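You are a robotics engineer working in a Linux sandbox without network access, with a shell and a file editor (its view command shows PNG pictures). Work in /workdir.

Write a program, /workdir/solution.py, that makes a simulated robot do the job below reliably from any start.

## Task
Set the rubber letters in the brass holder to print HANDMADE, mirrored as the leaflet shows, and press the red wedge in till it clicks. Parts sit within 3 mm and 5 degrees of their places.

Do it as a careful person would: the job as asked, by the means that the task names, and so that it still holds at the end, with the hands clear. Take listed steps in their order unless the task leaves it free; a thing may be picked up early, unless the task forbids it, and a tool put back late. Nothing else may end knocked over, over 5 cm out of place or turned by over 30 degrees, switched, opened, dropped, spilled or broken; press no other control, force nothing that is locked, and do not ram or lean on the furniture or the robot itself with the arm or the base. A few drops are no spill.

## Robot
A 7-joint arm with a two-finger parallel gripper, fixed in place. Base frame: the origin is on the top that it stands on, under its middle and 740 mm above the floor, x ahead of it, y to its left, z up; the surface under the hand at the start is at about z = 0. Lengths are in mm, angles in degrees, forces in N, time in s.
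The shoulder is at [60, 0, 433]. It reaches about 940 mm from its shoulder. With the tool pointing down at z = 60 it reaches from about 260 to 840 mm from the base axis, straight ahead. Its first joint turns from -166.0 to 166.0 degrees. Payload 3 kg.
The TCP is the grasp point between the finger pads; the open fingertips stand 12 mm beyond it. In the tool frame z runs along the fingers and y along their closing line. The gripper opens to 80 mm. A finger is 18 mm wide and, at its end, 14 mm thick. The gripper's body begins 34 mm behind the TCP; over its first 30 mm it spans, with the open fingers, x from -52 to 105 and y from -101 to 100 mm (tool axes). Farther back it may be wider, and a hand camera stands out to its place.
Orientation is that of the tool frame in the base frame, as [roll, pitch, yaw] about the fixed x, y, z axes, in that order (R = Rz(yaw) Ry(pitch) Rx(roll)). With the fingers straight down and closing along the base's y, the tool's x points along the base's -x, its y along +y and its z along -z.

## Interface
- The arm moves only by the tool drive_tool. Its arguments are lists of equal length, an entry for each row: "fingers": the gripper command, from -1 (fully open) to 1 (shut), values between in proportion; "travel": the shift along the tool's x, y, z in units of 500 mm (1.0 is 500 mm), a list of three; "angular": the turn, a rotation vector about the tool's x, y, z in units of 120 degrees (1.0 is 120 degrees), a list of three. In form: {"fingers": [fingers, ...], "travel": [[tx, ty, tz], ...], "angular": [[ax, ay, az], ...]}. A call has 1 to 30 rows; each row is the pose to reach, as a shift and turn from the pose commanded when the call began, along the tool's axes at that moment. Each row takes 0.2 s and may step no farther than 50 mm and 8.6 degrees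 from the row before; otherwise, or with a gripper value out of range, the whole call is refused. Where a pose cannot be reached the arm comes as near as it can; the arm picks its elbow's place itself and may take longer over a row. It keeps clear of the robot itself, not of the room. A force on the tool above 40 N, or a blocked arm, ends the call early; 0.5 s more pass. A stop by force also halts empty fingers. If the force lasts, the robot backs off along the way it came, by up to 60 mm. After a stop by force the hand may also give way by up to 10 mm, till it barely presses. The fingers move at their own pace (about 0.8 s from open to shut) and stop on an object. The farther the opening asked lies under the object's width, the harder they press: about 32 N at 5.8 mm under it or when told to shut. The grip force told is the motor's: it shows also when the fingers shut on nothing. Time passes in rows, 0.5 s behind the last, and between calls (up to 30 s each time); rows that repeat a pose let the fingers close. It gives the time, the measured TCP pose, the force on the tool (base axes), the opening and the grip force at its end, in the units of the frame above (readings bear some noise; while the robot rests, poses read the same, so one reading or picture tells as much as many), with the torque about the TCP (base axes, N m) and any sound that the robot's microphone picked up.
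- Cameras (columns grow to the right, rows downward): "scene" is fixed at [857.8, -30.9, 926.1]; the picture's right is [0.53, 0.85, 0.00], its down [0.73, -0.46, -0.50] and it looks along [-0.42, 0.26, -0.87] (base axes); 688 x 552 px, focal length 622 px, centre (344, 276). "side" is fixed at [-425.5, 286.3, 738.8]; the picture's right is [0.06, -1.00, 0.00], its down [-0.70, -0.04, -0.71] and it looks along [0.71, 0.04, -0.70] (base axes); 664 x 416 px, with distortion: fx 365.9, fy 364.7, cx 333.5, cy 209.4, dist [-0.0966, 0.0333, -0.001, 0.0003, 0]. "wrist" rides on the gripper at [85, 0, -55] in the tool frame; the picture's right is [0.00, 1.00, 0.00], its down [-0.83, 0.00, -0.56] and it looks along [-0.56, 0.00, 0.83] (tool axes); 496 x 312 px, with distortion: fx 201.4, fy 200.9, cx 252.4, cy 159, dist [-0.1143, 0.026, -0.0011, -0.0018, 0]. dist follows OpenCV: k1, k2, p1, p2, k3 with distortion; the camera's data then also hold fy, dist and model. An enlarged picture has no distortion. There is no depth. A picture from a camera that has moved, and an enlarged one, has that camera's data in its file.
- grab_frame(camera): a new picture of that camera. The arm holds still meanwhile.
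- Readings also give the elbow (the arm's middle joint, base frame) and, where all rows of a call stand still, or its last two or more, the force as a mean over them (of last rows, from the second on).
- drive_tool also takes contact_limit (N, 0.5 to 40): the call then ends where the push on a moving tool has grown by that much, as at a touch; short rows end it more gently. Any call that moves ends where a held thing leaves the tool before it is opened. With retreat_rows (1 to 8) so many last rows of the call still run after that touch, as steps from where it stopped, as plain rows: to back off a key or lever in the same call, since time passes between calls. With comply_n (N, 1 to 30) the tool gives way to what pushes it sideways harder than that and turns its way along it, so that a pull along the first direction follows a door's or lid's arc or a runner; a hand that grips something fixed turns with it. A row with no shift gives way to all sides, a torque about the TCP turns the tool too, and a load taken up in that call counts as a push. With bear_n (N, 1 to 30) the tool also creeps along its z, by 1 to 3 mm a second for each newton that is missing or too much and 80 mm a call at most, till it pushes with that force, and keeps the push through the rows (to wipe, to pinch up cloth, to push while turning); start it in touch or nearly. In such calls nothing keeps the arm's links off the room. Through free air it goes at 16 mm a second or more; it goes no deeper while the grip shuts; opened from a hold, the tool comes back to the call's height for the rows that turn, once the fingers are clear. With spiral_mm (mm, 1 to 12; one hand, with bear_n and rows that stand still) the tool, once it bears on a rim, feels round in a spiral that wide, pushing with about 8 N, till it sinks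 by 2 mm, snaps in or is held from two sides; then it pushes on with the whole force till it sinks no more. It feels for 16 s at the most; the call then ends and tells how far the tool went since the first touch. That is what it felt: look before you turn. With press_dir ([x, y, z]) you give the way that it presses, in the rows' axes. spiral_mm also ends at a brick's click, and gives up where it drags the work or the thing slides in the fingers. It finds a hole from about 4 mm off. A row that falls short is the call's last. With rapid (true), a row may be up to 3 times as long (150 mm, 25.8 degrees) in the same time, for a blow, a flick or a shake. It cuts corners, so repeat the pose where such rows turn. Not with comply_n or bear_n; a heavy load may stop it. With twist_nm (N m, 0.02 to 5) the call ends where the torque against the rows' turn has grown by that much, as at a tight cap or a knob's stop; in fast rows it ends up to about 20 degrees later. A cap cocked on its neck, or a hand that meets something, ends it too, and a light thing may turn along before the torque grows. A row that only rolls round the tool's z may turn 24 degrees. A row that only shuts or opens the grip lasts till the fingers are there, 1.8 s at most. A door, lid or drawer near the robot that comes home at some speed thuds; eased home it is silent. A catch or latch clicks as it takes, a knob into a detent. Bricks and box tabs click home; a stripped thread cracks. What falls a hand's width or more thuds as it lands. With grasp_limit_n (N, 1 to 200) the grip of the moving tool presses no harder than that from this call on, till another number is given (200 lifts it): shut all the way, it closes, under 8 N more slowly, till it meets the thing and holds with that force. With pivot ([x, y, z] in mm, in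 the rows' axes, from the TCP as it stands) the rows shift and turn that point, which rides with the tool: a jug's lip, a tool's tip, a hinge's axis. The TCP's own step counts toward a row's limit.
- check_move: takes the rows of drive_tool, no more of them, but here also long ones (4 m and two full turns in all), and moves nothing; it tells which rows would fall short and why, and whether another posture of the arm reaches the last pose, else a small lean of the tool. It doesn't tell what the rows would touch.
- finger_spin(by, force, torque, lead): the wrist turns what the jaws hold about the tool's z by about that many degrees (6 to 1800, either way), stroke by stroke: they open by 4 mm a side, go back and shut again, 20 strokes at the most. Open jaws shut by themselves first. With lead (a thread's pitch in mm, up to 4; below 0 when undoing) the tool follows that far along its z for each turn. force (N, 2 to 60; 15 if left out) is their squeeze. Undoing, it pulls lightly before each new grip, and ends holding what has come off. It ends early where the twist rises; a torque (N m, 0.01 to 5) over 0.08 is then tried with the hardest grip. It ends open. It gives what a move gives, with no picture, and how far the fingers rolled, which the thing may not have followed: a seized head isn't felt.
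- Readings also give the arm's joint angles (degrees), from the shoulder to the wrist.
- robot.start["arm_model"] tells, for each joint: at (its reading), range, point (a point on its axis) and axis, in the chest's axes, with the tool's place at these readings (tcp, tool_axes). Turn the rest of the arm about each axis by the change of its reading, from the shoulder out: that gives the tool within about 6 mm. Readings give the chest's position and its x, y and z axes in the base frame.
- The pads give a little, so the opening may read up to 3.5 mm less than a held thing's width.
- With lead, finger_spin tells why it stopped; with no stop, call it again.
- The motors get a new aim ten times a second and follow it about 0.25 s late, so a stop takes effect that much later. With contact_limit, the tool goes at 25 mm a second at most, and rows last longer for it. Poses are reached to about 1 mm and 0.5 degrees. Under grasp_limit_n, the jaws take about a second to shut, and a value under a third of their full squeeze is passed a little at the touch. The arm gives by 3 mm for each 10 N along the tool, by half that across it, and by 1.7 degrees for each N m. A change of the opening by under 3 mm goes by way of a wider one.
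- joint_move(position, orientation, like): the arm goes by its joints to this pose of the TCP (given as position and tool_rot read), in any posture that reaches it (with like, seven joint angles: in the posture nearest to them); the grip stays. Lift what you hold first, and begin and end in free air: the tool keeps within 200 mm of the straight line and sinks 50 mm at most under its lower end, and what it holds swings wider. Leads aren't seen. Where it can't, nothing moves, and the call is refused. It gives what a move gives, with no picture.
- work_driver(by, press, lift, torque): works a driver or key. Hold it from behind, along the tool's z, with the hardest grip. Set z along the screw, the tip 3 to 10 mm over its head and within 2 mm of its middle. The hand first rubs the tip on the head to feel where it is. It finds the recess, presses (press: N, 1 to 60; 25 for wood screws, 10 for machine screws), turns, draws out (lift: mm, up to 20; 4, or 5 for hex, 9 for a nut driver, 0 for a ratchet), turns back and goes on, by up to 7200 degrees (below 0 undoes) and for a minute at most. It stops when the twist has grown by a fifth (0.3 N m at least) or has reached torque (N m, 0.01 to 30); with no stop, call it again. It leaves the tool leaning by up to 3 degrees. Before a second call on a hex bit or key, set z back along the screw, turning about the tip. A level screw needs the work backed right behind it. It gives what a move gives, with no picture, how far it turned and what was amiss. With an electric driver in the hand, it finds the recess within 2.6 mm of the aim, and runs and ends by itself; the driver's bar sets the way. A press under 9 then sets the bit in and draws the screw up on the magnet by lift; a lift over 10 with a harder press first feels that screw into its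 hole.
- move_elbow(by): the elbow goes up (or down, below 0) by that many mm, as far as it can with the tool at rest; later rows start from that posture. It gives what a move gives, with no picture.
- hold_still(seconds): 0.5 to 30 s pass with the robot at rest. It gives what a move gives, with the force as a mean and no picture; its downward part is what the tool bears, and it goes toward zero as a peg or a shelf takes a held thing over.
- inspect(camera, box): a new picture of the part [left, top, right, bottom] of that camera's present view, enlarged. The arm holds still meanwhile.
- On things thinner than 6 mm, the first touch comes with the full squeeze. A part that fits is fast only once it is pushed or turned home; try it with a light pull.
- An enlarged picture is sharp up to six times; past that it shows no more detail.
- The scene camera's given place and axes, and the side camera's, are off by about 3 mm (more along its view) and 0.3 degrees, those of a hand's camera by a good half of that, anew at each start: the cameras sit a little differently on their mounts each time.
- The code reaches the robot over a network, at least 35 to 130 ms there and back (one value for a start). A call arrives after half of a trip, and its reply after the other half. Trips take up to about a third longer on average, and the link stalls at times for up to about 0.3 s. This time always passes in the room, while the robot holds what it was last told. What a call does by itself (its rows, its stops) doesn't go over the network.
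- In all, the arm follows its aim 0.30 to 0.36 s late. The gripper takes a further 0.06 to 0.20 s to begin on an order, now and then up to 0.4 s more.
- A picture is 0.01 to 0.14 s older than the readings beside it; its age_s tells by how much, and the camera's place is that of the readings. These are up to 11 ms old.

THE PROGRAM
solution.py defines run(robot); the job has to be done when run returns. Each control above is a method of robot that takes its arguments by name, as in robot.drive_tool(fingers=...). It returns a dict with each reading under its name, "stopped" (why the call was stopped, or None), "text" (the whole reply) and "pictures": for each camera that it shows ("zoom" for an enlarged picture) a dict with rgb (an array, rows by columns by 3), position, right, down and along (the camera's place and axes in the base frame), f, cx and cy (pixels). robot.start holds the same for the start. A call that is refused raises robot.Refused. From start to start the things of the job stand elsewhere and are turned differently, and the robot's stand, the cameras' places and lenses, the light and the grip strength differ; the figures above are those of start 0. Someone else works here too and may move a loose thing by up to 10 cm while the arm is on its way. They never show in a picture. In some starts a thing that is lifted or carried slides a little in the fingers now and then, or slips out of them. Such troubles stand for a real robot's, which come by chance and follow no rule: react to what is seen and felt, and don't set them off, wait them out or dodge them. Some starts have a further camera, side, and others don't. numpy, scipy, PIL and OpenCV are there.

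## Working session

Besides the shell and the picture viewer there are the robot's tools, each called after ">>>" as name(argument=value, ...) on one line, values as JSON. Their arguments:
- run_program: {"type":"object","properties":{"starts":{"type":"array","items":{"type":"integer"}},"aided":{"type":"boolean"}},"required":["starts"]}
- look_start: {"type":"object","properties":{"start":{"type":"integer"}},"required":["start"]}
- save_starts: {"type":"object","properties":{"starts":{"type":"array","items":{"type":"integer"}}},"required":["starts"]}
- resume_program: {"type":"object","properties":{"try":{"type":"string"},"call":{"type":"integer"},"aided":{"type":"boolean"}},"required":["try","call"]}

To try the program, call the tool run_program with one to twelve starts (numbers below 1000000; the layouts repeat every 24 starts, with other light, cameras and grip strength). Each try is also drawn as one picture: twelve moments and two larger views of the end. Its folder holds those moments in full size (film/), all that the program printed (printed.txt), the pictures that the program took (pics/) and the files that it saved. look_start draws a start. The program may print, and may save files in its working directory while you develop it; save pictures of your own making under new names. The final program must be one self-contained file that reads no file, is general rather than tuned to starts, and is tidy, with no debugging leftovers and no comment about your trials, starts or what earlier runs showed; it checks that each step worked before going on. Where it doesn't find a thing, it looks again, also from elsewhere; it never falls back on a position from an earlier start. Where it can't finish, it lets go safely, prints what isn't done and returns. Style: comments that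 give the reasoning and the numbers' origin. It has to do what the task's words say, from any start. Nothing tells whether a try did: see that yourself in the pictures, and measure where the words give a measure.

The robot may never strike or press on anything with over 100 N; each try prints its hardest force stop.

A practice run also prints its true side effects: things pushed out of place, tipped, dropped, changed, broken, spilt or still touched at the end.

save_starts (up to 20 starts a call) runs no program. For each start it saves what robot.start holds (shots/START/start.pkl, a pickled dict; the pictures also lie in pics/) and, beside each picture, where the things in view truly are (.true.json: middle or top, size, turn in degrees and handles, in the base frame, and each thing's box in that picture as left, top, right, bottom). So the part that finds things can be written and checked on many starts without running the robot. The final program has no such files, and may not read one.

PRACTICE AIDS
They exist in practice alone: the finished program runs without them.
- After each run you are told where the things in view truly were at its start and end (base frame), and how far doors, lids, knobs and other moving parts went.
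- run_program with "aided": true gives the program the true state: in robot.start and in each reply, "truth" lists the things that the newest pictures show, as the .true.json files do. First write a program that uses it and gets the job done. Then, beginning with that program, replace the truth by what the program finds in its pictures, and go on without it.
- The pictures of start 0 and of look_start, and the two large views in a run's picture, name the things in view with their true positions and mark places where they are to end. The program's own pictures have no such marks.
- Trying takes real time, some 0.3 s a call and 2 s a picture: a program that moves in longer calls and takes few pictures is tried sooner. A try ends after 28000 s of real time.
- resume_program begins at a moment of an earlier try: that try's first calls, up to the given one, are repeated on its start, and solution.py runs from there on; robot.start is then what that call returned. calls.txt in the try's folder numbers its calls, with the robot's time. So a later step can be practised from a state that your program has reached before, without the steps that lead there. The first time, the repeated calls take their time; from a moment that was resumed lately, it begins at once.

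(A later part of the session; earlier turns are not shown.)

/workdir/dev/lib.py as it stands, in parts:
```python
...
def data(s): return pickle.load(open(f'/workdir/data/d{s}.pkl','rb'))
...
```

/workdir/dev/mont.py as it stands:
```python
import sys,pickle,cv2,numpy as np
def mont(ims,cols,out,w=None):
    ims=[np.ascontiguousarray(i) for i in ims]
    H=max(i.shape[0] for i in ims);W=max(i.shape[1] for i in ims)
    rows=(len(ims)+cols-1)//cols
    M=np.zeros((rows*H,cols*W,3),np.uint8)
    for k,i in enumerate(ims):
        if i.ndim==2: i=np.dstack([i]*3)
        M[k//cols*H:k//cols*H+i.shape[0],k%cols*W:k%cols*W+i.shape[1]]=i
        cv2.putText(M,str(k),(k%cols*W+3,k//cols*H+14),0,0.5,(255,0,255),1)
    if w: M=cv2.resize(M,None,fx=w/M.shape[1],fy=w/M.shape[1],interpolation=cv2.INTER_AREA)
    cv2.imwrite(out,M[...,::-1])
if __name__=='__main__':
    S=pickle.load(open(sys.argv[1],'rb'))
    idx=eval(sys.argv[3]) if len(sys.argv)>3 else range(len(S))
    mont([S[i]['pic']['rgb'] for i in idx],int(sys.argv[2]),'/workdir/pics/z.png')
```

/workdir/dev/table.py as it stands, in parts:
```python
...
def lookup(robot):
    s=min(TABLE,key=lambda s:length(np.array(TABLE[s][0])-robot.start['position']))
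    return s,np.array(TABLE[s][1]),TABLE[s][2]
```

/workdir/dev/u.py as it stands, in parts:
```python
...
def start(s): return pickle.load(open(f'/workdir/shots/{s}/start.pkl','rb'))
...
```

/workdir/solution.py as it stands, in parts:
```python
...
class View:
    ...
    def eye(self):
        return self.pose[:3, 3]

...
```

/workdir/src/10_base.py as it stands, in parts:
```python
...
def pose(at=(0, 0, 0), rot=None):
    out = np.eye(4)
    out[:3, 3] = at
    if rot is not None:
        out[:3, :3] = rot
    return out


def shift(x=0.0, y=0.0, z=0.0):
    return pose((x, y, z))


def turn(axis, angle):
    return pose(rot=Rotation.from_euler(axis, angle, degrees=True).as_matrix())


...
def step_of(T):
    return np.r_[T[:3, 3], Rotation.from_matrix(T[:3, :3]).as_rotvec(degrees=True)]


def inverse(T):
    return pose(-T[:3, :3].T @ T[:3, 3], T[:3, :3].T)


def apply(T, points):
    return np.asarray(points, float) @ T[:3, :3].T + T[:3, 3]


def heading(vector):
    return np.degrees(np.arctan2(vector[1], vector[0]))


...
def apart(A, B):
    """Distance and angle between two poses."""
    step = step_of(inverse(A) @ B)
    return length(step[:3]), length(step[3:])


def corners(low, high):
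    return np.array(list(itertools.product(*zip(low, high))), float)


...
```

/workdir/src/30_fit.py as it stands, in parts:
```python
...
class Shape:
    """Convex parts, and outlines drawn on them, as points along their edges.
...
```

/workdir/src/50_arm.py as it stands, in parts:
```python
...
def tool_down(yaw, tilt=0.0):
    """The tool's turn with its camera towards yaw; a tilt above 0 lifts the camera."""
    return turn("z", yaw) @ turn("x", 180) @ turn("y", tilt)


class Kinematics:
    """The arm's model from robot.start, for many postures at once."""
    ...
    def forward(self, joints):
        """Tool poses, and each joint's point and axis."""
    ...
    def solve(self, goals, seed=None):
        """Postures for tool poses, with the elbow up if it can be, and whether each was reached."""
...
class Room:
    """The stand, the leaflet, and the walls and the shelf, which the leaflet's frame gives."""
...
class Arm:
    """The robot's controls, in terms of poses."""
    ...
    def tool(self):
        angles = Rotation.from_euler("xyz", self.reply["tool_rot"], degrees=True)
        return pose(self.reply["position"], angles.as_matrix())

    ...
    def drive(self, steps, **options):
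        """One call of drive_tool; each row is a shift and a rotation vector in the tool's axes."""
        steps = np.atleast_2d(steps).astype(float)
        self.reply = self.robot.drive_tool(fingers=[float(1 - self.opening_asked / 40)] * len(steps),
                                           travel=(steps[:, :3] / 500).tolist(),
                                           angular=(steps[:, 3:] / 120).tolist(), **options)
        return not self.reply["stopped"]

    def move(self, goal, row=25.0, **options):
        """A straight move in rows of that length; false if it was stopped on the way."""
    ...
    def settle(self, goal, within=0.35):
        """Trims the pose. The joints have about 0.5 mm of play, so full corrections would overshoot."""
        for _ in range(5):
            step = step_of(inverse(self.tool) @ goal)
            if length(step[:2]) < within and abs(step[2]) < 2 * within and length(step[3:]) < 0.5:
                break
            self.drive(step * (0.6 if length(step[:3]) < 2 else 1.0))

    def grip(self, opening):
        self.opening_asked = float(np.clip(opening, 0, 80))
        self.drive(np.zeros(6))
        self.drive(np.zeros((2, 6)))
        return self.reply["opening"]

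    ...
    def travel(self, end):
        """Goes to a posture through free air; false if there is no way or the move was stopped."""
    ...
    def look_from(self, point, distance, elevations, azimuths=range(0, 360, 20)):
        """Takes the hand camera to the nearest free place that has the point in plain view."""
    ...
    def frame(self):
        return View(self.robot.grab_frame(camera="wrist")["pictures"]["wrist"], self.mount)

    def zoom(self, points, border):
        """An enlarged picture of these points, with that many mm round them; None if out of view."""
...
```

```bash
cd /workdir; cat dev/lib.py dev/x1.py dev/build.sh; head -c 1500 dev/table.py; echo; tail -30 dev/table.py | cut -c1-300; cat tab.py
```

```text
import glob,sys
sys.path.insert(0,'/workdir/dev')
from u import *
for _f in sorted(glob.glob('/workdir/src/*.py')): exec(compile(open(_f).read(),_f,'exec'))
def mkview(x,mount=None):
    v=View.__new__(View); v.told=x['told']; v.pose=x['told'] if mount is None else x['told']@mount
    v.K=x['K']; v.dist=np.zeros(5); v.rgb=x['rgb'].astype(np.float32); v.size=np.array(x['rgb'].shape[1::-1]); return v
def data(s): return pickle.load(open(f'/workdir/data/d{s}.pkl','rb'))
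def tpose(th): return pose(th[1])@turn('z',th[2])
def overlay(v,shape,T,k=2,screens=(),crop=None):
    im=cv2.resize(np.clip(v.rgb*1.2,0,255).astype(np.uint8),None,fx=k,fy=k,interpolation=cv2.INTER_CUBIC)
    p,n=shape.edges(v,T,screens); px=(v.project(apply(T,p))+0.5)*k-0.5
    for q in px: cv2.circle(im,(int(round(q[0])),int(round(q[1]))),1,(0,255,0),-1)
    if crop:
        c=px.mean(0).astype(int) if len(px) else np.array([200,200]); im=np.pad(im,((crop,crop),(crop,crop),(0,0)))[c[1]:c[1]+2*crop,c[0]:c[0]+2*crop]
    return im
import pickle,time
def run(robot):
    s,L,things=lookup(robot); a=Arm(robot); a.room=Room(a.kinematics,L); S=[]
    def keep(tag,v,name=None):
        if v is None: print('none',tag); return
        S.append(dict(tag=tag,name=name,rgb=v.rgb.astype(np.uint8),K=v.K,told=v.told,tool=a.tool))
    done=set()
    for x,y in [(-350,-120),(-120,-280),(0,-100),(130,-280),(370,-150)]:
        P=apply(L,(x,y,0)); t=time.time()
        ok=a.look_from(P,340,(80,65,50)); print('station',x,y,ok,a.joints,'%.1f'%(time.time()-t))
        keep('survey',a.frame())
        for i,th in enumerate(things):
            if i not in done and length(np.array(th[1])-P)<230 and 'holder' not in th[0] and a.room.in_sight(a.camera().eye,np.array(th[1]))[0]:
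                done.add(i); keep('far',a.zoom(th[1],40),i)
    rng=np.random.default_rng(s)
    for i,th in enumerate(things):
        if 'holder' in th[0]:
            H=pose(np.array(th[1])*(1,1,0))@turn('z',th[2])
            for k in range(3):
                if a.look_from(th[1],260,(75,60),[th[2]+120*k+d for d in (-20,0,20)]):
                    keep('holder',a.zoom(apply(H,corners((-100,-22,0),(100,22,25))),8),i)
                    keep('mark',a.zoom(apply(H,(80,0,20)),32),i); keep('end',a.zoom(apply(H,(-80,0,20)),32),i)
        elif th[3] or 'wedge' in th[0] or rng.random()<0.4:
            for k in range(3 if th[3] or 'wedge' in th[0] else 1):
                az=rng.uniform(0,360) if k==0 else az+120
                if a.look_from(th[1],185,(55,70),[az+d for d in (-30,0,30)]): keep('near',a.zoom(th[1],32),i)
    pickle.dump(dict(s=s,L=L,things=things,shots=S),open('data.pkl','wb'))
#!/bin/bash
# usage: build.sh [extra files]; concatenates src and the extras into solution.py
cd /workdir; cat src/*.py "$@" > solution.py; python3 -m py_compile solution.py
TABLE={0: ([323.5, 407.8, 270.6], [[0.9992, 0.0396, 0.0, 333.7254], [-0.0396, 0.9992, 0.0, 471.611], [0.0, 0.0, 1.0, 0.0], [0.0, 0.0, 0.0, 1.0]], [('brass letter holder', [247.0, 230.0, 13.0], -77.0, 0), ('rubber letter e', [20.0, 511.0, 18.0], 175.0, 0), ('rubber letter d', [359.0, 190.0, 18.0], -39.0, 0), ('rubber letter a', [438.0, 363.0, 18.0], -45.0, 0), ('rubber letter m', [781.0, 311.0, 18.0], 59.0, 0), ('rubber letter d', [-102.0, 318.0, 10.0], 9.0, 90), ('rubber letter n', [668.0, 431.0, 18.0], 127.0, 0), ('rubber letter a', [175.0, 226.0, 18.0], 64.0, 0), ('rubber letter h', [204.0, 402.0, 18.0], 35.0, 0), ('red wedge', [668.0, 219.0, 28.0], -61.0, 0), ('rubber letter t', [20.0, 351.0, 24.0], 11.0, 0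), ('rubber letter s', [33.0, 282.0, 24.0], 11.0, 0), ('rubber letter r', [673.0, 329.0, 24.0], 0.0, 0)]), 1: ([440.4, -140.1, 268.3], [[0.0735, 0.9973, 0.0, 485.3168], [-0.9973, 0.0735, 0.0, -360.6234], [0.0, 0.0, 1.0, 0.0], [0.0, 0.0, 0.0, 1.0]], [('brass letter holder', [351.0, -321.0, 13.0], 91.0, 0), ('rubber letter e', [288.0, -139.0, 24.0], -101.0, 0), ('rubber letter d', [272.0, -437.0, 18.0], 3.0, 0), ('rubber letter a', [352.0, -516.0, 24.0], 104.0, 0), ('rubber letter m', [278.0, -201.0, 18.0], 65.0, 0), ('rubber letter d', [284.0, -277.0, 18.0], -15.0, 0), ('rubber letter n', [162.0, -459.0, 18.0], 138.0, 0), ('rubber letter a', [417.0, -64.0, 18.0], 162.0, 0), ('rubber letter h', [295.0, 35.0, 24.0], 53.0, 0), ('red wedge', [228.0, -381.0, 22.0], -124.0, 0),
TABLE={0: ([323.5, 407.8, 270.6], [[0.9992, 0.0396, 0.0, 333.7254], [-0.0396, 0.9992, 0.0, 471.611], [0.0, 0.0, 1.0, 0.0], [0.0, 0.0, 0.0, 1.0]], [('brass letter holder', [247.0, 230.0, 13.0], -77.0, 0), ('rubber letter e', [20.0, 511.0, 18.0], 175.0, 0), ('rubber letter d', [359.0, 190.0, 18.0], -3
def lookup(robot):
    s=min(TABLE,key=lambda s:length(np.array(TABLE[s][0])-robot.start['position']))
    return s,np.array(TABLE[s][1]),TABLE[s][2]
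import json,glob,pickle,numpy as np
for s in range(24):
    st=pickle.load(open(f'shots/{s}/start.pkl','rb'))
    th={}
    for f in glob.glob(f'shots/{s}/pics/*.true.json'):
        for t in json.load(open(f))['things']:
            th[(t['name'],tuple(t['centre']))]=t
    print('==',s,st['position'],st['tool_rot'],[ (c,p['rgb'].shape[:2],round(p['f'])) for c,p in st['pictures'].items()])
    out=[]
    for k,t in sorted(th.items()):
        n=t['name'].replace('rubber letter ','').replace('brass letter ','').replace(' letter board','B').replace('word stamp ','').replace('red ','')
        c=t['centre']
        out.append(f"{n}({c[0]:.0f},{c[1]:.0f},{c[2]:.0f};{t['yaw']:.0f}{'/T%d'%t['tilt'] if t['tilt'] else ''})")
    print(' '.join(out))
```

```bash
cd /workdir; cat dev/t_dims.py dev/t_dims4.py dev/u.py; ls start0/pics; python3 - <<'E'
import json
d=json.load(open('/workdir/shots/0/pics/000_scene.true.json')) if True else 0
for t in d['things']: print(t)
E
```

```text
from lib import *
np.set_printoptions(precision=2,suppress=True,linewidth=200)
def rect(x0,x1,y0,y1,z): return np.array([(x0,y0,z),(x1,y0,z),(x1,y1,z),(x0,y1,z)],float)
def holder(hl=96.8,hw=18.9,mx=91.3,base=6,bl=99.8,top=25):
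    return Shape([corners((-bl,-22,0),(bl,22,base)),corners((-hl,-hw,base),(hl,hw,top))],[(rect(mx-4,mx+4,-6,6,top+.1),(0,0,1))],3)
def letter(wt=14,ph=9.6,pt=16.5,ch=1,hw=10):
    return Shape([np.vstack([corners((-hw,-hw,-18+ch),(hw,hw,wt)),rect(-hw+ch,hw-ch,-hw+ch,hw-ch,-18)]),corners((-ph,-ph,wt),(ph,ph,pt))])
def wedge(xf=1.5,zk=2,hx=7.5,hy=10):
    pr=[(-hx,-22),(xf,-22),(hx,zk),(hx,22),(-hx,22)]
    return Shape([np.array([(x,y,z) for x,z in pr for y in(-hy,hy)])])
if __name__=='__main__':
  M={};ims=[]
  for s in (18,11,3,12):
    D=data(s); sh=[x for x in D['shots'] if x['tag'] in('holder','mark','end')]; th=D['things'][sh[0]['name']]
    V=[mkview(x) for x in sh]; T=shift(z=-13)@tpose(th)
    T1,q,m=fit(V,holder(),T,(3,3,.01,.01,.01,2),mount=np.eye(4),reaches=(4,3,2,1.5,1,.8,.6,.6))
    M[s]=m; print(s,step_of(inverse(T)@T1),q,step_of(m))
    T2,q,m=fit(V,holder(),T1,(3,3,3,1,1,2),mount=m,reaches=(1,.8,.6,.6)); print('   free',step_of(inverse(T)@T2),q,step_of(m))
    for k,vals in dict(hl=(96.4,96.6,96.8,97),hw=(18.5,18.7,18.9,19.1),mx=(90.9,91.1,91.3,91.5),base=(4,5,6,7),bl=(99.4,99.6,99.8,100)).items():
        print('   ',k,[(v,round(fit(V,holder(**{k:v}),T1,(3,3,.01,.01,.01,2),mount=M[s],reaches=(.8,.6))[1],3).item()) for v in vals])
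    for v in V: v.pose=v.told@M[s]
    ims+=[overlay(v,holder(),T1,1) for v in V[3:6]]
  pickle.dump(M,open('mounts.pkl','wb')); mont(ims,4,'../pics/z.png')
from t_dims import *
M=pickle.load(open('mounts.pkl','rb'))
L=[];W=[];G={}
for s in (18,11,3,12):
    D=data(s)
    for i,th in enumerate(D['things']):
        V=[mkview(x,M[s]) for x in D['shots'] if x['name']==i and x['tag'] in('near','far')]
        if not V or 'holder' in th[0]: continue
        if 'rubber' in th[0] and not th[3]:
            T,q=fit(V,letter(),tpose(th),(2,2,.01,.01,.01,2)); 
            if len(V)>1: L.append([V,T])
            G.setdefault(th[0][-1],[]).append((V[-1],T,V[-1].scale(T[:3,3])))
        if 'wedge' in th[0]:
            best=max((fit(V,wedge(),pose(th[1])@turn('z',y)@turn('y',t),(2,2,2,1,1,3))+(y-th[2],t) for y in th[2]+np.arange(0,360,90) for t in ({0:[0],90:[-90],76:[104]}[th[3]])),key=lambda e:e[1])
            print(s,th,best[0][:3,3],best[1:]); W.append([V,best[0]])
def opt(f,P,st,sets,sp):
  def ev(P): 
    h=f(**P); return np.mean([fit(V,h,T1,sp,reaches=(.8,.5))[1] for V,T1 in sets])
  best=ev(P)
  for it in range(2):
    for k in P:
        for sg in (1,-1):
            while True:
                Q=dict(P); Q[k]+=sg*st[k]; e=ev(Q)
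                if e>best: best=e;P=Q
                else: break
    print(P,best)
  return P
PL=opt(letter,dict(wt=14,ph=9.6,pt=16.5,ch=1,hw=10),dict(wt=.25,ph=.1,pt=.25,ch=.3,hw=.1),L,(2,2,.01,.01,.01,2))
PW=opt(wedge,dict(xf=1.5,zk=2,hx=7.5,hy=10),dict(xf=.2,zk=.5,hx=.1,hy=.1),W,(2,2,.5,.5,.5,2))
ims=[];ur=vr=(-11,11)
for g in 'handmestor':
    if g not in G: continue
    # average of the best views; glyph top at z=18
    c=sorted(G[g],key=lambda e:-e[2]*((e[0].eye-e[1][:3,3])[2]/length(e[0].eye-e[1][:3,3]))**4)[:1]
    acc=[]
    for v,T,sc in c:
        T,q=fit([v],letter(**PL),T,(2,2,.01,.01,.01,2)); k=17
        im=v.flatten(v.rgb,T@shift(-11,-11,17.7),1/k,(22*k,22*k))[::-1]; acc.append(im/np.percentile(im,90)*220)
    ims.append(grid(np.clip(np.mean(acc,0),0,255).astype(np.uint8),ur,vr,k,2))
mont(ims,5,'../pics/z.png')
import sys,pickle,cv2,numpy as np,json,glob
sys.path.insert(0,'/workdir/dev')
from mont import mont
def start(s): return pickle.load(open(f'/workdir/shots/{s}/start.pkl','rb'))
def truth(s):
    th={}
    for f in glob.glob(f'/workdir/shots/{s}/pics/*.true.json'):
        for t in json.load(open(f))['things']: th[(t['name'],tuple(t['centre']))]=t
    return list(th.values())
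def proj(p,X):
    X=np.asarray(X,float); C=np.array([p['right'],p['down'],p['along']])
    x=(X-p['position'])@C.T; z=np.maximum(x[...,2],1e-3); a=x[...,0]/z;b=x[...,1]/z
    if p.get('dist') is not None:
        k1,k2,p1,p2,k3=p['dist']; r=a*a+b*b; g=1+k1*r+k2*r*r
        a,b=a*g+2*p1*a*b+p2*(r+2*a*a),b*g+p1*(r+2*b*b)+2*p2*a*b
    return np.stack([p['cx']+p['f']*a,p['cy']+p.get('fy',p['f'])*b],-1)
def plane(p,o,u,v,ur,vr,k):
    U,V=np.meshgrid(np.arange(ur[0],ur[1],1/k),np.arange(vr[1],vr[0],-1/k))
    X=np.array(o)+U[...,None]*np.array(u)+V[...,None]*np.array(v)
    m=proj(p,X).astype(np.float32)
    return cv2.remap(p['rgb'],m[...,0],m[...,1],cv2.INTER_LINEAR)
def grid(im,ur,vr,k,step):
    im=im.copy()
    for u in np.arange(np.ceil(ur[0]/step)*step,ur[1],step):
        x=int(round((u-ur[0])*k)); im[::3,x]=(0,255,0); cv2.putText(im,'%g'%u,(x+1,im.shape[0]-3),0,0.33,(0,255,255),1)
    for v in np.arange(np.ceil(vr[0]/step)*step,vr[1],step):
        y=min(im.shape[0]-1,int(round((vr[1]-v)*k))); im[y,::3]=(0,255,0); cv2.putText(im,'%g'%v,(1,y-1),0,0.33,(0,255,255),1)
    return im
000_scene.json
000_scene.png
000_side.json
000_side.png
000_wrist.json
000_wrist.png
{'name': 'brass letter holder', 'centre': [247.0, 230.0, 13.0], 'size': [200.0, 44.0, 25.0], 'yaw': -77.0, 'tilt': 0, 'foot_top_z': [0.0, 25.0], 'box': [234, 174, 332, 257]}
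{'name': 'rubber letter e', 'centre': [20.0, 511.0, 18.0], 'size': [20.0, 20.0, 36.0], 'yaw': 175.0, 'tilt': 0, 'foot_top_z': [0.0, 36.0]}
{'name': 'rubber letter d', 'centre': [359.0, 190.0, 18.0], 'size': [20.0, 20.0, 36.0], 'yaw': -39.0, 'tilt': 0, 'foot_top_z': [0.0, 36.0], 'box': [288, 258, 303, 278]}
{'name': 'rubber letter a', 'centre': [438.0, 363.0, 18.0], 'size': [20.0, 20.0, 36.0], 'yaw': -45.0, 'tilt': 0, 'foot_top_z': [0.0, 36.0], 'box': [398, 245, 413, 267]}
{'name': 'rubber letter m', 'centre': [781.0, 311.0, 18.0], 'size': [20.0, 20.0, 36.0], 'yaw': 59.0, 'tilt': 0, 'foot_top_z': [0.0, 36.0], 'box': [500, 431, 520, 451]}
{'name': 'rubber letter d', 'centre': [-102.0, 318.0, 10.0], 'size': [20.0, 20.0, 36.0], 'yaw': 9.0, 'tilt': 90, 'foot_top_z': [0.0, 20.0], 'box': [229, 71, 249, 88]}
{'name': 'rubber letter n', 'centre': [668.0, 431.0, 18.0], 'size': [20.0, 20.0, 36.0], 'yaw': 127.0, 'tilt': 0, 'foot_top_z': [0.0, 36.0], 'box': [513, 330, 533, 352]}
{'name': 'rubber letter a', 'centre': [175.0, 226.0, 18.0], 'size': [20.0, 20.0, 36.0], 'yaw': 64.0, 'tilt': 0, 'foot_top_z': [0.0, 36.0], 'box': [256, 175, 269, 196]}
{'name': 'rubber letter h', 'centre': [204.0, 402.0, 18.0], 'size': [20.0, 20.0, 36.0], 'yaw': 35.0, 'tilt': 0, 'foot_top_z': [0.0, 36.0], 'box': [345, 147, 359, 168]}
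{'name': 'red wedge', 'centre': [668.0, 219.0, 28.0], 'size': [15.0, 20.0, 44.0], 'yaw': -61.0, 'tilt': 0, 'foot_top_z': [6.0, 50.0], 'box': [407, 396, 425, 415]}
{'name': 'word stamp leaflet', 'centre': [337.0, 565.0, 133.0], 'size': [420.0, 193.0, 265.0], 'yaw': -2.0, 'tilt': 0, 'foot_top_z': [0.0, 265.0], 'box': [362, 0, 613, 279]}
{'name': 'rubber letter t', 'centre': [20.0, 351.0, 24.0], 'size': [20.0, 20.0, 36.0], 'yaw': 11.0, 'tilt': 0, 'foot_top_z': [6.0, 42.0], 'box': [273, 94, 288, 115]}
{'name': 'rubber letter s', 'centre': [33.0, 282.0, 24.0], 'size': [20.0, 20.0, 36.0], 'yaw': 11.0, 'tilt': 0, 'foot_top_z': [6.0, 42.0], 'box': [245, 112, 261, 133]}
{'name': 'first letter board', 'centre': [26.0, 316.0, 6.0], 'size': [200.0, 150.0, 12.0], 'yaw': 11.0, 'tilt': 0, 'foot_top_z': [0.0, 12.0], 'box': [216, 77, 329, 170]}
{'name': 'second letter board', 'centre': [614.0, 294.0, 9.0], 'size': [250.0, 150.0, 18.0], 'yaw': 0.0, 'tilt': 0, 'foot_top_z': [0.0, 18.0], 'box': [350, 280, 519, 452]}
{'name': 'rubber letter r', 'centre': [673.0, 329.0, 24.0], 'size': [20.0, 20.0, 36.0], 'yaw': 0.0, 'tilt': 0, 'foot_top_z': [6.0, 42.0], 'box': [465, 363, 486, 386]}
```

View /workdir/start0/pics/000_scene.png

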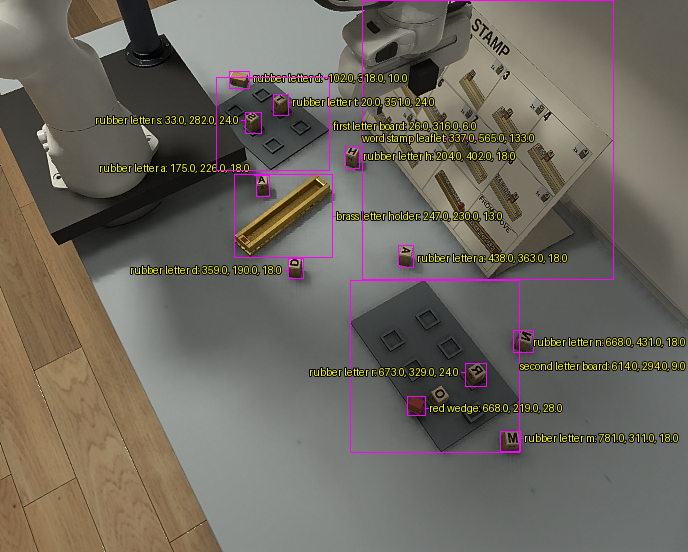

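```bash
cd /workdir/dev; cat mont.py; python3 - <<'E'
from lib import *
ims=[]
for s in (18,11,3,12):
    D=data(s)
    print(s,[(x['tag'],x['name']) for x in D['shots']][:60])
    ims+=[x['rgb'] for x in D['shots'] if x['tag']=='survey'][:4]
mont(ims,4,'../pics/z.png')
E
```

```text
import sys,pickle,cv2,numpy as np
def mont(ims,cols,out,w=None):
    ims=[np.ascontiguousarray(i) for i in ims]
    H=max(i.shape[0] for i in ims);W=max(i.shape[1] for i in ims)
    rows=(len(ims)+cols-1)//cols
    M=np.zeros((rows*H,cols*W,3),np.uint8)
    for k,i in enumerate(ims):
        if i.ndim==2: i=np.dstack([i]*3)
        M[k//cols*H:k//cols*H+i.shape[0],k%cols*W:k%cols*W+i.shape[1]]=i
        cv2.putText(M,str(k),(k%cols*W+3,k//cols*H+14),0,0.5,(255,0,255),1)
    if w: M=cv2.resize(M,None,fx=w/M.shape[1],fy=w/M.shape[1],interpolation=cv2.INTER_AREA)
    cv2.imwrite(out,M[...,::-1])
if __name__=='__main__':
    S=pickle.load(open(sys.argv[1],'rb'))
    idx=eval(sys.argv[3]) if len(sys.argv)>3 else range(len(S))
    mont([S[i]['pic']['rgb'] for i in idx],int(sys.argv[2]),'/workdir/pics/z.png')
18 [('survey', None), ('far', 7), ('far', 8), ('far', 10), ('far', 11), ('survey', None), ('far', 1), ('far', 5), ('far', 6), ('survey', None), ('survey', None), ('far', 3), ('far', 9), ('survey', None), ('far', 2), ('far', 4), ('holder', 0), ('mark', 0), ('end', 0), ('holder', 0), ('mark', 0), ('end', 0), ('holder', 0), ('mark', 0), ('end', 0), ('near', 1), ('near', 2), ('near', 3), ('near', 3), ('near', 3), ('near', 8), ('near', 9), ('near', 9), ('near', 9)]
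11 [('survey', None), ('far', 1), ('far', 5), ('far', 8), ('survey', None), ('far', 4), ('survey', None), ('far', 7), ('survey', None), ('far', 2), ('far', 3), ('survey', None), ('far', 6), ('far', 9), ('holder', 0), ('mark', 0), ('end', 0), ('holder', 0), ('mark', 0), ('end', 0), ('holder', 0), ('mark', 0), ('end', 0), ('near', 1), ('near', 2), ('near', 2), ('near', 2), ('near', 3), ('near', 3), ('near', 3), ('near', 4), ('near', 5), ('near', 8), ('near', 9), ('near', 9), ('near', 9)]
3 [('survey', None), ('far', 1), ('far', 8), ('far', 12), ('survey', None), ('far', 2), ('far', 5), ('far', 6), ('survey', None), ('far', 4), ('far', 7), ('survey', None), ('survey', None), ('far', 3), ('far', 9), ('far', 10), ('far', 11), ('holder', 0), ('mark', 0), ('end', 0), ('holder', 0), ('mark', 0), ('end', 0), ('near', 1), ('near', 4), ('near', 6), ('near', 7), ('near', 9), ('near', 9), ('near', 9)]
12 [('survey', None), ('far', 1), ('far', 5), ('far', 10), ('far', 11), ('survey', None), ('far', 8), ('survey', None), ('far', 2), ('far', 7), ('survey', None), ('far', 6), ('survey', None), ('far', 4), ('far', 9), ('holder', 0), ('mark', 0), ('end', 0), ('holder', 0), ('mark', 0), ('end', 0), ('holder', 0), ('mark', 0), ('end', 0), ('near', 1), ('near', 2), ('near', 5), ('near', 7), ('near', 8), ('near', 9), ('near', 9), ('near', 9)]
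```

View /workdir/pics/z.png

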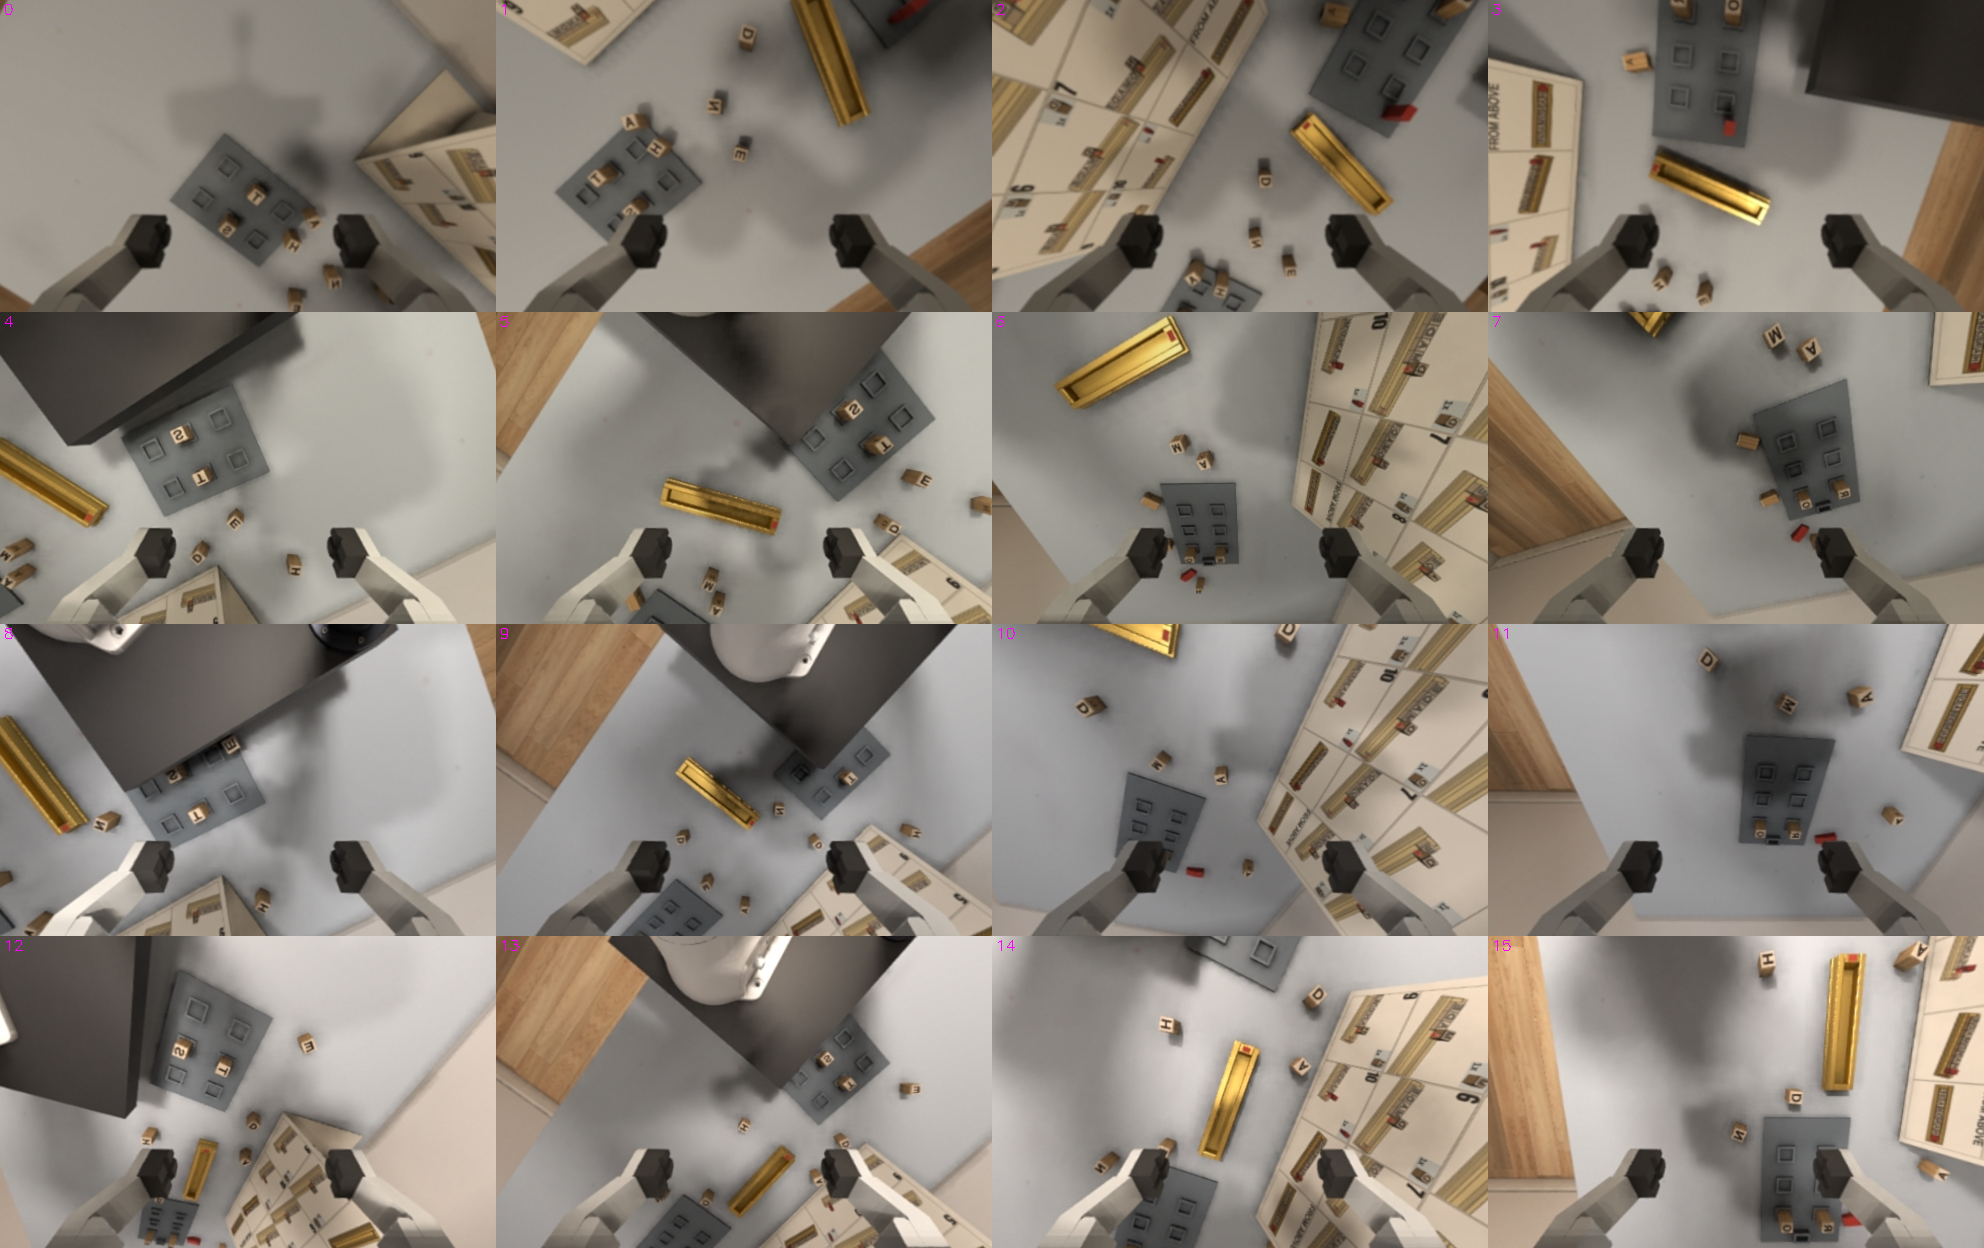

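```bash
cd /workdir; python3 tab.py | sed -n '3,4p;39,40p'; cat > dev/x2.py <<'E'
import pickle,time
def rect(x0,x1,y0,y1,z): return np.array([(x0,y0,z),(x1,y0,z),(x1,y1,z),(x0,y1,z)],float)
HOLDER=Shape([corners((-100.3,-22,1.1),(100.3,22,8)),corners((-97,-18.9,8),(97,18.9,25))],[(rect(87.7,95.7,-6,6,25.1),(0,0,1))],3)
LETTER=Shape([np.vstack([corners((-9.95,-9.95,-16.4),(9.95,9.95,15)),rect(-8.35,8.35,-8.35,8.35,-18)]),corners((-9.5,-9.5,15),(9.5,9.5,17))])
WEDGE=Shape([np.array([(x,y,z) for x,z in [(-7.5,-22),(.8,-22),(7.5,3),(7.5,22),(-7.5,22)] for y in(-9.9,9.9)])])
def run(robot):
    np.set_printoptions(precision=2,suppress=True,linewidth=200)
    s,L,things=lookup(robot); a=Arm(robot); a.room=Room(a.kinematics,L); S=[]
    def keep(tag,v,name=None,**kw):
        if v is None: print('none',tag); return
        S.append(dict(tag=tag,name=name,rgb=v.rgb.astype(np.uint8),K=v.K,told=v.told,tool=a.tool,opening=a.reply['opening'],**kw)); return v
    def rep(tag): print('   ',tag,a.reply['position'],a.reply['force'],a.reply['opening'],a.reply['stopped'])
    th=things[0]; H=pose(np.array(th[1])*(1,1,0))@turn('z',th[2]); V=[]
    for k in range(3):
        if a.look_from(th[1],260,(75,60),[th[2]+120*k+d for d in (-20,0,20)]):
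            V+=[a.zoom(apply(H,HOLDER.vertices),8),a.zoom(apply(H,(80,0,20)),32),a.zoom(apply(H,(-80,0,20)),32)]
    H,q,a.mount=fit([v for v in V if v],HOLDER,H,(3,3,.01,.01,.01,2),reaches=(7,5,3,2,2,1.4,1,.8,.6,.6),mount=np.eye(4))
    print('holder',step_of(H),q,step_of(a.mount))
    try:
      for k in range(9):
        th=things[k+1]; T=pose(th[1])@turn('z',th[2]); sh=LETTER if k<8 else WEDGE
        slot=shift(-78.3+20*k,0,26) if k<8 else shift(79.2,0,30)
        opts=[]
        for yaw in (0,180):
            g=(shift(z=13) if k<8 else shift(3,0,18))@tool_down(yaw)
            J,ok=a.kinematics.solve([shift(z=70)@T@g,shift(z=60)@H@slot@g])
            if ok.all(): opts.append((abs(J[:,6]).max(),yaw,g,J))
        _,yaw,g,J=min(opts,key=lambda e:e[0]); print(k,th,yaw,J[:,6])
        a.grip(44); print(a.travel(J[0]))
        v=keep('hover',a.zoom(T[:3,3],30),k+1,T=T); 
        T1,q=fit([v],sh,T,(2,2,.01,.01,.01,2)); print('   fit',step_of(inverse(T)@T1),q)
        a.move(shift(z=25)@T1@g); v2=keep('low',a.zoom(T[:3,3],30),k+1,T=T)
        T2,q=fit([v,v2],sh,T1,(2,2,2,.01,.01,2)); print('   fit2',step_of(inverse(T)@T2),q)
        a.move(T1@g,row=4,contact_limit=5); a.settle(T1@g); rep('at'); 
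        a.grip(0); rep('shut'); held=inverse(a.tool)@T1
        a.move(shift(z=80)@a.tool); a.load=apply(held,sh.vertices)
        v=keep('held',a.zoom(apply(a.tool@held,sh.vertices),12),k+1,T=a.tool@held)
        T3,q=fit([v],sh,a.tool@held,(2,.3,2,.5,3,.5),axes=a.tool[:3,:3]); print('   held',step_of(inverse(a.tool@held)@T3),q)
        print(a.travel(J[1])); keep('overframe',a.frame(),k+1,H=H)
        v=keep('over',a.zoom(apply(H,HOLDER.vertices),8),k+1,H=H,T=a.tool@held)
        H2,q=fit([v],HOLDER,H,(3,3,.01,.01,.01,2),screens=[(sh,a.tool@held)]); print('   holder',step_of(inverse(H)@H2),q)
        held[1,3]=0
        gap=2 if k<8 else 0
        goal=H@shift(gap,0,0)@slot@inverse(held)
        a.move(shift(z=22 if k<8 else 40)@goal); a.settle(shift(z=22 if k<8 else 40)@goal); rep('over')
        keep('above',a.zoom(apply(H@slot,(0,0,10)),35),k+1,H=H,T=a.tool@held)
        a.move(shift(z=-3)@goal,row=1.5,contact_limit=5); rep('down'); print('      ',step_of(inverse(H)@a.tool@held),a.reply['text'][-200:] if k in(0,8) else '')
        if k<8:
            a.move(shift(z=1.0)@a.tool); rep('up')
            z=(a.tool@held)[2,3]
            a.move(H@shift(-.5,0,z-26)@slot@inverse(held),row=.7,contact_limit=3); rep('pack'); print('      ',step_of(inverse(H)@a.tool@held))
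        a.grip(32); a.load=np.zeros((0,3)); a.move(shift(z=70)@a.tool); rep('clear')
        v=keep('placed',a.zoom(apply(H@slot,(0,0,10)),35),k+1,H=H)
        v1=keep('placedall',a.zoom(apply(H,HOLDER.vertices),8),k+1,H=H)
        H2,q=fit([v,v1],HOLDER,H,(3,3,.01,.01,.01,2),screens=[(LETTER,H@shift(-78.3+20*j,0,26)) for j in range(min(k+1,8))]); print('   holder',step_of(inverse(H)@H2),q)
        if q>.4: H=H2
        T3,q=fit([v],sh,H@slot,(2,.3,2,.5,.5,1),axes=H[:3,:3],screens=[(HOLDER,H)]); print('   placed',step_of(inverse(H)@T3),q)
      a.grip(0)
      goal=H@shift(79.2,0,0)@tool_down(yaw)
      a.move(shift(z=90)@goal); a.move(shift(z=50)@goal,row=1.5,contact_limit=4); rep('touch')
      for i in range(14):
        a.drive([(0,0,1,0,0,0)]*3); rep('press'); 
        print(a.reply['text'][:300] if i==0 or 'lick' in a.reply['text'] else '', {k:v for k,v in a.reply.items() if 'sound' in k or 'hear' in k})
        if a.reply['stopped'] or abs(a.reply['force'][2])>32: break
      a.move(shift(z=80)@a.tool); a.grip(80)
      for az in (0,90,180,270):
        if a.look_from(H[:3,3]+(0,0,30),260,(55,70),[heading(H[:3,0])+az]):
            keep('final',a.zoom(apply(H,HOLDER.vertices),15),H=H); keep('finalw',a.zoom(apply(H,(75,0,35)),30),H=H)
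    finally:
      pickle.dump(dict(s=s,L=L,things=things,shots=S,mount=a.mount),open('data.pkl','wb'))
E
dev/build.sh dev/table.py dev/x2.py
```

```text
== 1 [440.4, -140.1, 268.3] [-180.0, 0.0, 180.0] [('scene', (552, 688), 706), ('wrist', (312, 496), 201), ('side', (416, 664), 456)]
holder(351,-321,13;91) firstB(295,-54,6;-87) wedge(228,-381,22;-124) a(352,-516,24;104) a(417,-64,18;162) d(272,-437,18;3) d(284,-277,18;-15) e(288,-139,24;-101) h(295,35,24;53) m(278,-201,18;65) n(162,-459,18;138) s(260,-56,24;-87) t(330,-52,24;-87) leaflet(575,-350,133;-86)
== 19 [448.2, 280.8, 247.4] [-180.0, 0.0, 180.0] [('scene', (552, 688), 758), ('wrist', (312, 496), 201), ('side', (416, 664), 445)]
holder(511,301,13;-159) firstB(184,242,6;-2) wedge(651,385,22;-82) a(370,359,18;34) a(671,177,24;-30) d(259,391,18;64) d(502,152,18;116) e(404,135,18;-21) h(331,149,18;-139) m(661,110,18;-171) n(754,377,18;-84) r(817,271,24;1) s(183,207,24;-2) t(185,277,24;-2) secondB(758,235,9;1) leaflet(483,530,133;-1)
```

>>> run_program(starts=[1], aided=true)

```text
start 1: the program crashed; ended at 11 s after 13 calls; force stops 0; side effects: none; picture: runs/008_start1/film.png
truly, at the start (base frame, mm): brass letter holder middle [351.0, -321.0, 13.0], turned 91.0 degrees; rubber letter e middle [288.0, -139.0, 24.0], turned -101.0 degrees; rubber letter d middle [272.0, -437.0, 18.0], turned 3.0 degrees; rubber letter a middle [352.0, -516.0, 24.0], turned 104.0 degrees; rubber letter m middle [278.0, -201.0, 18.0], turned 65.0 degrees; rubber letter d middle [284.0, -277.0, 18.0], turned -15.0 degrees; rubber letter n middle [162.0, -459.0, 18.0], turned 138.0 degrees; rubber letter a middle [417.0, -64.0, 18.0], turned 162.0 degrees; rubber letter h middle [295.0, 35.0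, 24.0], turned 53.0 degrees; red wedge middle [228.0, -381.0, 22.0], turned -124.0 degrees; rubber letter t middle [330.0, -52.0, 24.0], turned -87.0 degrees; word stamp leaflet middle [575.0, -350.0, 133.0], turned -86.0 degrees; first letter board middle [295.0, -54.0, 6.0], turned -87.0 degrees; rubber letter s middle [260.0, -56.0, 24.0], turned -87.0 degrees
truly, at the end (base frame, mm): brass letter holder middle [351.0, -321.0, 13.0], turned 91.0 degrees; rubber letter e middle [288.0, -139.0, 24.0], turned -101.0 degrees; rubber letter d middle [272.0, -437.0, 18.0], turned 3.0 degrees; rubber letter a middle [352.0, -516.0, 24.0], turned 104.0 degrees; rubber letter m middle [278.0, -201.0, 18.0], turned 65.0 degrees; rubber letter d middle [284.0, -277.0, 18.0], turned -15.0 degrees; rubber letter n middle [162.0, -459.0, 18.0], turned 138.0 degrees; rubber letter a middle [417.0, -64.0, 18.0], turned 162.0 degrees; rubber letter h middle [295.0, 35.0, 24.0], turned 53.0 degrees; red wedge middle [228.0, -381.0, 22.0], turned -124.0 degrees; word stamp leaflet middle [575.0, -350.0, 133.0], turned -86.0 degrees; rubber letter t middle [330.0, -52.0, 24.0], turned -87.0 degrees; rubber letter s middle [260.0, -56.0, 24.0], turned -87.0 degrees; first letter board middle [295.0, -54.0, 6.0], turned -87.0 degrees; second letter board middle [285.0, -621.0, 9.0], turned -89.0 degrees; rubber letter r middle [320.0, -681.0, 24.0], turned -89.0 degrees
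holder [ 351.66 -320.21   -0.     -0.      0.     91.2 ] 0.7879806462133321 [ 0.98  1.89 -3.68  0.11  0.17  0.12]
Traceback (most recent call last):
  File "solution.py", line 689, in run
    _,yaw,g,J=min(opts,key=lambda e:e[0]); print(k,th,yaw,J[:,6])
              ~~~^^^^^^^^^^^^^^^^^^^^^^^^
ValueError: min() iterable argument is empty
```

```bash
cd /workdir/dev; python3 - <<'E'
from lib import *
np.set_printoptions(precision=1,suppress=True,linewidth=200)
st=start(1); K=Kinematics(st); print(st['arm_model']['range'])
for P in ((288,-139,100),(351,-400,100)):
  for tilt in (0,20):
    G=[pose(P)@tool_down(y,tilt) for y in range(0,360,10)]
    J,ok=K.solve(G); print(P,tilt,[ (y,int(j[6])) for y,j,o in zip(range(0,360,10),J,ok) if o])
E
```

```text
[[-164.0, 164.0], [-99.0, 99.0], [-164.0, 164.0], [6.0, 174.0], [-164.0, 164.0], [-33.0, 179.0], [-209.0, 119.0]]
(288, -139, 100) 0 []
(288, -139, 100) 20 [(60, 2), (70, 2), (80, 2), (90, 3), (100, 3), (110, 4), (120, 4), (130, 2), (140, 1), (150, 0), (160, -1), (170, -3), (180, -4), (190, -4), (200, -3), (210, -2), (220, -2), (230, -2), (240, -2)]
(351, -400, 100) 0 [(10, 112), (20, 106), (30, 96), (40, 86), (50, 76), (60, 66), (70, 56), (80, 46), (90, 36), (100, 26), (110, 16), (120, 6), (130, -3), (140, -13), (150, -23), (160, -33), (170, -43), (180, -53), (190, -63), (200, -73), (210, -83), (220, -93), (230, -103), (240, -113), (250, -123), (260, -133), (270, -143), (280, -153), (290, -163), (300, -173), (310, -183), (320, -193), (330, -202)]
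(351, -400, 100) 20 [(0, 107), (10, 70), (20, 55), (30, 50), (40, 46), (50, 41), (60, 36), (70, 31), (80, 26), (90, 20), (100, 15), (110, 9), (120, 3), (130, -2), (140, -8), (150, -13), (160, -19), (170, -25), (180, -30), (190, -35), (200, -40), (210, -45), (220, -49), (230, -54), (240, -64), (250, -104), (260, -129), (270, -147), (280, -161), (290, -169), (300, -176), (310, -182), (320, -188), (330, -195), (340, -202), (350, -202)]
```

```bash
cd /workdir/dev; python3 - <<'E'
from lib import *
np.set_printoptions(precision=1,suppress=True,linewidth=200)
st=start(1); K=Kinematics(st); print(st['arm_model'])
for z in (30,100):
  for x in (220,240,260,280,300,320,340,360):
    G=pose((x,0,z))@tool_down(180)
    J,ok=K.solve(G); T=K.forward(J)[0][0]; print(x,z,J[0],ok,apart(T,G))
G=pose((288,-139,100))@tool_down(180)
J,ok=K.solve(G); T=K.forward(J)[0][0]; print(J[0],ok,apart(T,G))
E
```

```text
{'at': [-19.15, -7.02, -1.13, 154.9, -0.26, 32.12, -20.08], 'range': [[-164.0, 164.0], [-99.0, 99.0], [-164.0, 164.0], [6.0, 174.0], [-164.0, 164.0], [-33.0, 179.0], [-209.0, 119.0]], 'point': [[60.0, 0.0, 0.0], [60.0, 0.0, 0.0], [23.5, 12.7, 313.7], [100.3, -15.7, 323.7], [357.6, -110.1, 42.4], [357.6, -110.1, 42.4], [440.3, -140.2, -64.6]], 'axis': [[0.0, 0.0, 1.0], [0.3281, 0.9447, 0.0], [-0.1155, 0.0401, 0.9925], [0.3465, 0.938, 0.0024], [0.4995, -0.1824, -0.8469], [0.343, 0.9393, 0.0], [0.0001, 0.0, -1.0]], 'slides': [False, False, False, False, False, False, False], 'tcp': [440.3, -140.2, -164.6], 'tool_axes': [[-1.0, -0.0004, -0.0001], [-0.0004, 1.0, 0.0], [0.0001, 0.0, -1.0]]}
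220 30 [ -0.   50.8  -0.  167.   -0.  -26.   -0. ] [False] (np.float64(37.382362616513376), np.float64(11.791038266112798))
240 30 [ -0.   48.3  -0.  167.   -0.  -26.   -0. ] [False] (np.float64(29.56408349122121), np.float64(9.26095770391893))
260 30 [ -0.  46.  -0. 167.  -0. -26.  -0.] [False] (np.float64(21.173355297898578), np.float64(7.03593502936983))
280 30 [ -0.   44.1  -0.  167.   -0.  -26.   -0. ] [False] (np.float64(12.906072169197103), np.float64(5.089723027363041))
300 30 [ -0.   42.4  -0.  167.   -0.  -26.   -0. ] [False] (np.float64(9.321583683913122), np.float64(3.392499398634695))
320 30 [ -0.   41.    0.  165.5  -0.  -26.   -0. ] [False] (np.float64(1.9518546504270815), np.float64(0.49886147141835196))
340 30 [ -0.   39.8   0.  163.1  -0.  -23.   -0. ] [ True] (np.float64(5.036339748019867e-13), np.float64(1.8794715768844022e-14))
360 30 [ -0.   39.1   0.  160.6  -0.  -19.6  -0. ] [ True] (np.float64(5.838569101592537e-13), np.float64(2.4090197665570072e-14))
220 100 [ -0.2 -92.   -0.1 167.   -0.1  80.7  -0.1] [False] (np.float64(432.66064509526535), np.float64(24.325918246725973))
240 100 [ -0.1 -92.   -0.1 167.   -0.1  77.4  -0.1] [False] (np.float64(441.677723511911), np.float64(27.64758297138143))
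260 100 [ -0.    3.3  -0.  167.   -0.  -13.2  -0. ] [False] (np.float64(241.28591515775855), np.float64(22.831534931258417))
280 100 [ -0.   13.8  -0.  167.   -0.  -16.5  -0. ] [False] (np.float64(164.17605132741429), np.float64(15.629401258258145))
300 100 [ -0.   17.2  -0.  167.   -0.  -15.5  -0. ] [False] (np.float64(118.54896401774627), np.float64(11.2645699977216))
320 100 [ -0.   19.1  -0.  167.   -0.  -13.6  -0. ] [False] (np.float64(79.896902190296), np.float64(7.565746260187559))
340 100 [ -0.   20.1  -0.  167.   -0.  -11.3  -0. ] [False] (np.float64(44.49689394030463), np.float64(4.197418008388994))
360 100 [ -0.   20.8   0.  167.   -0.   -8.8  -0. ] [False] (np.float64(10.95877196460612), np.float64(1.029837864788776))
[-31.4  19.5  -0.  167.   -0.  -12.8 -31.4] [False] (np.float64(67.08765878405495), np.float64(6.344242783745833))
```

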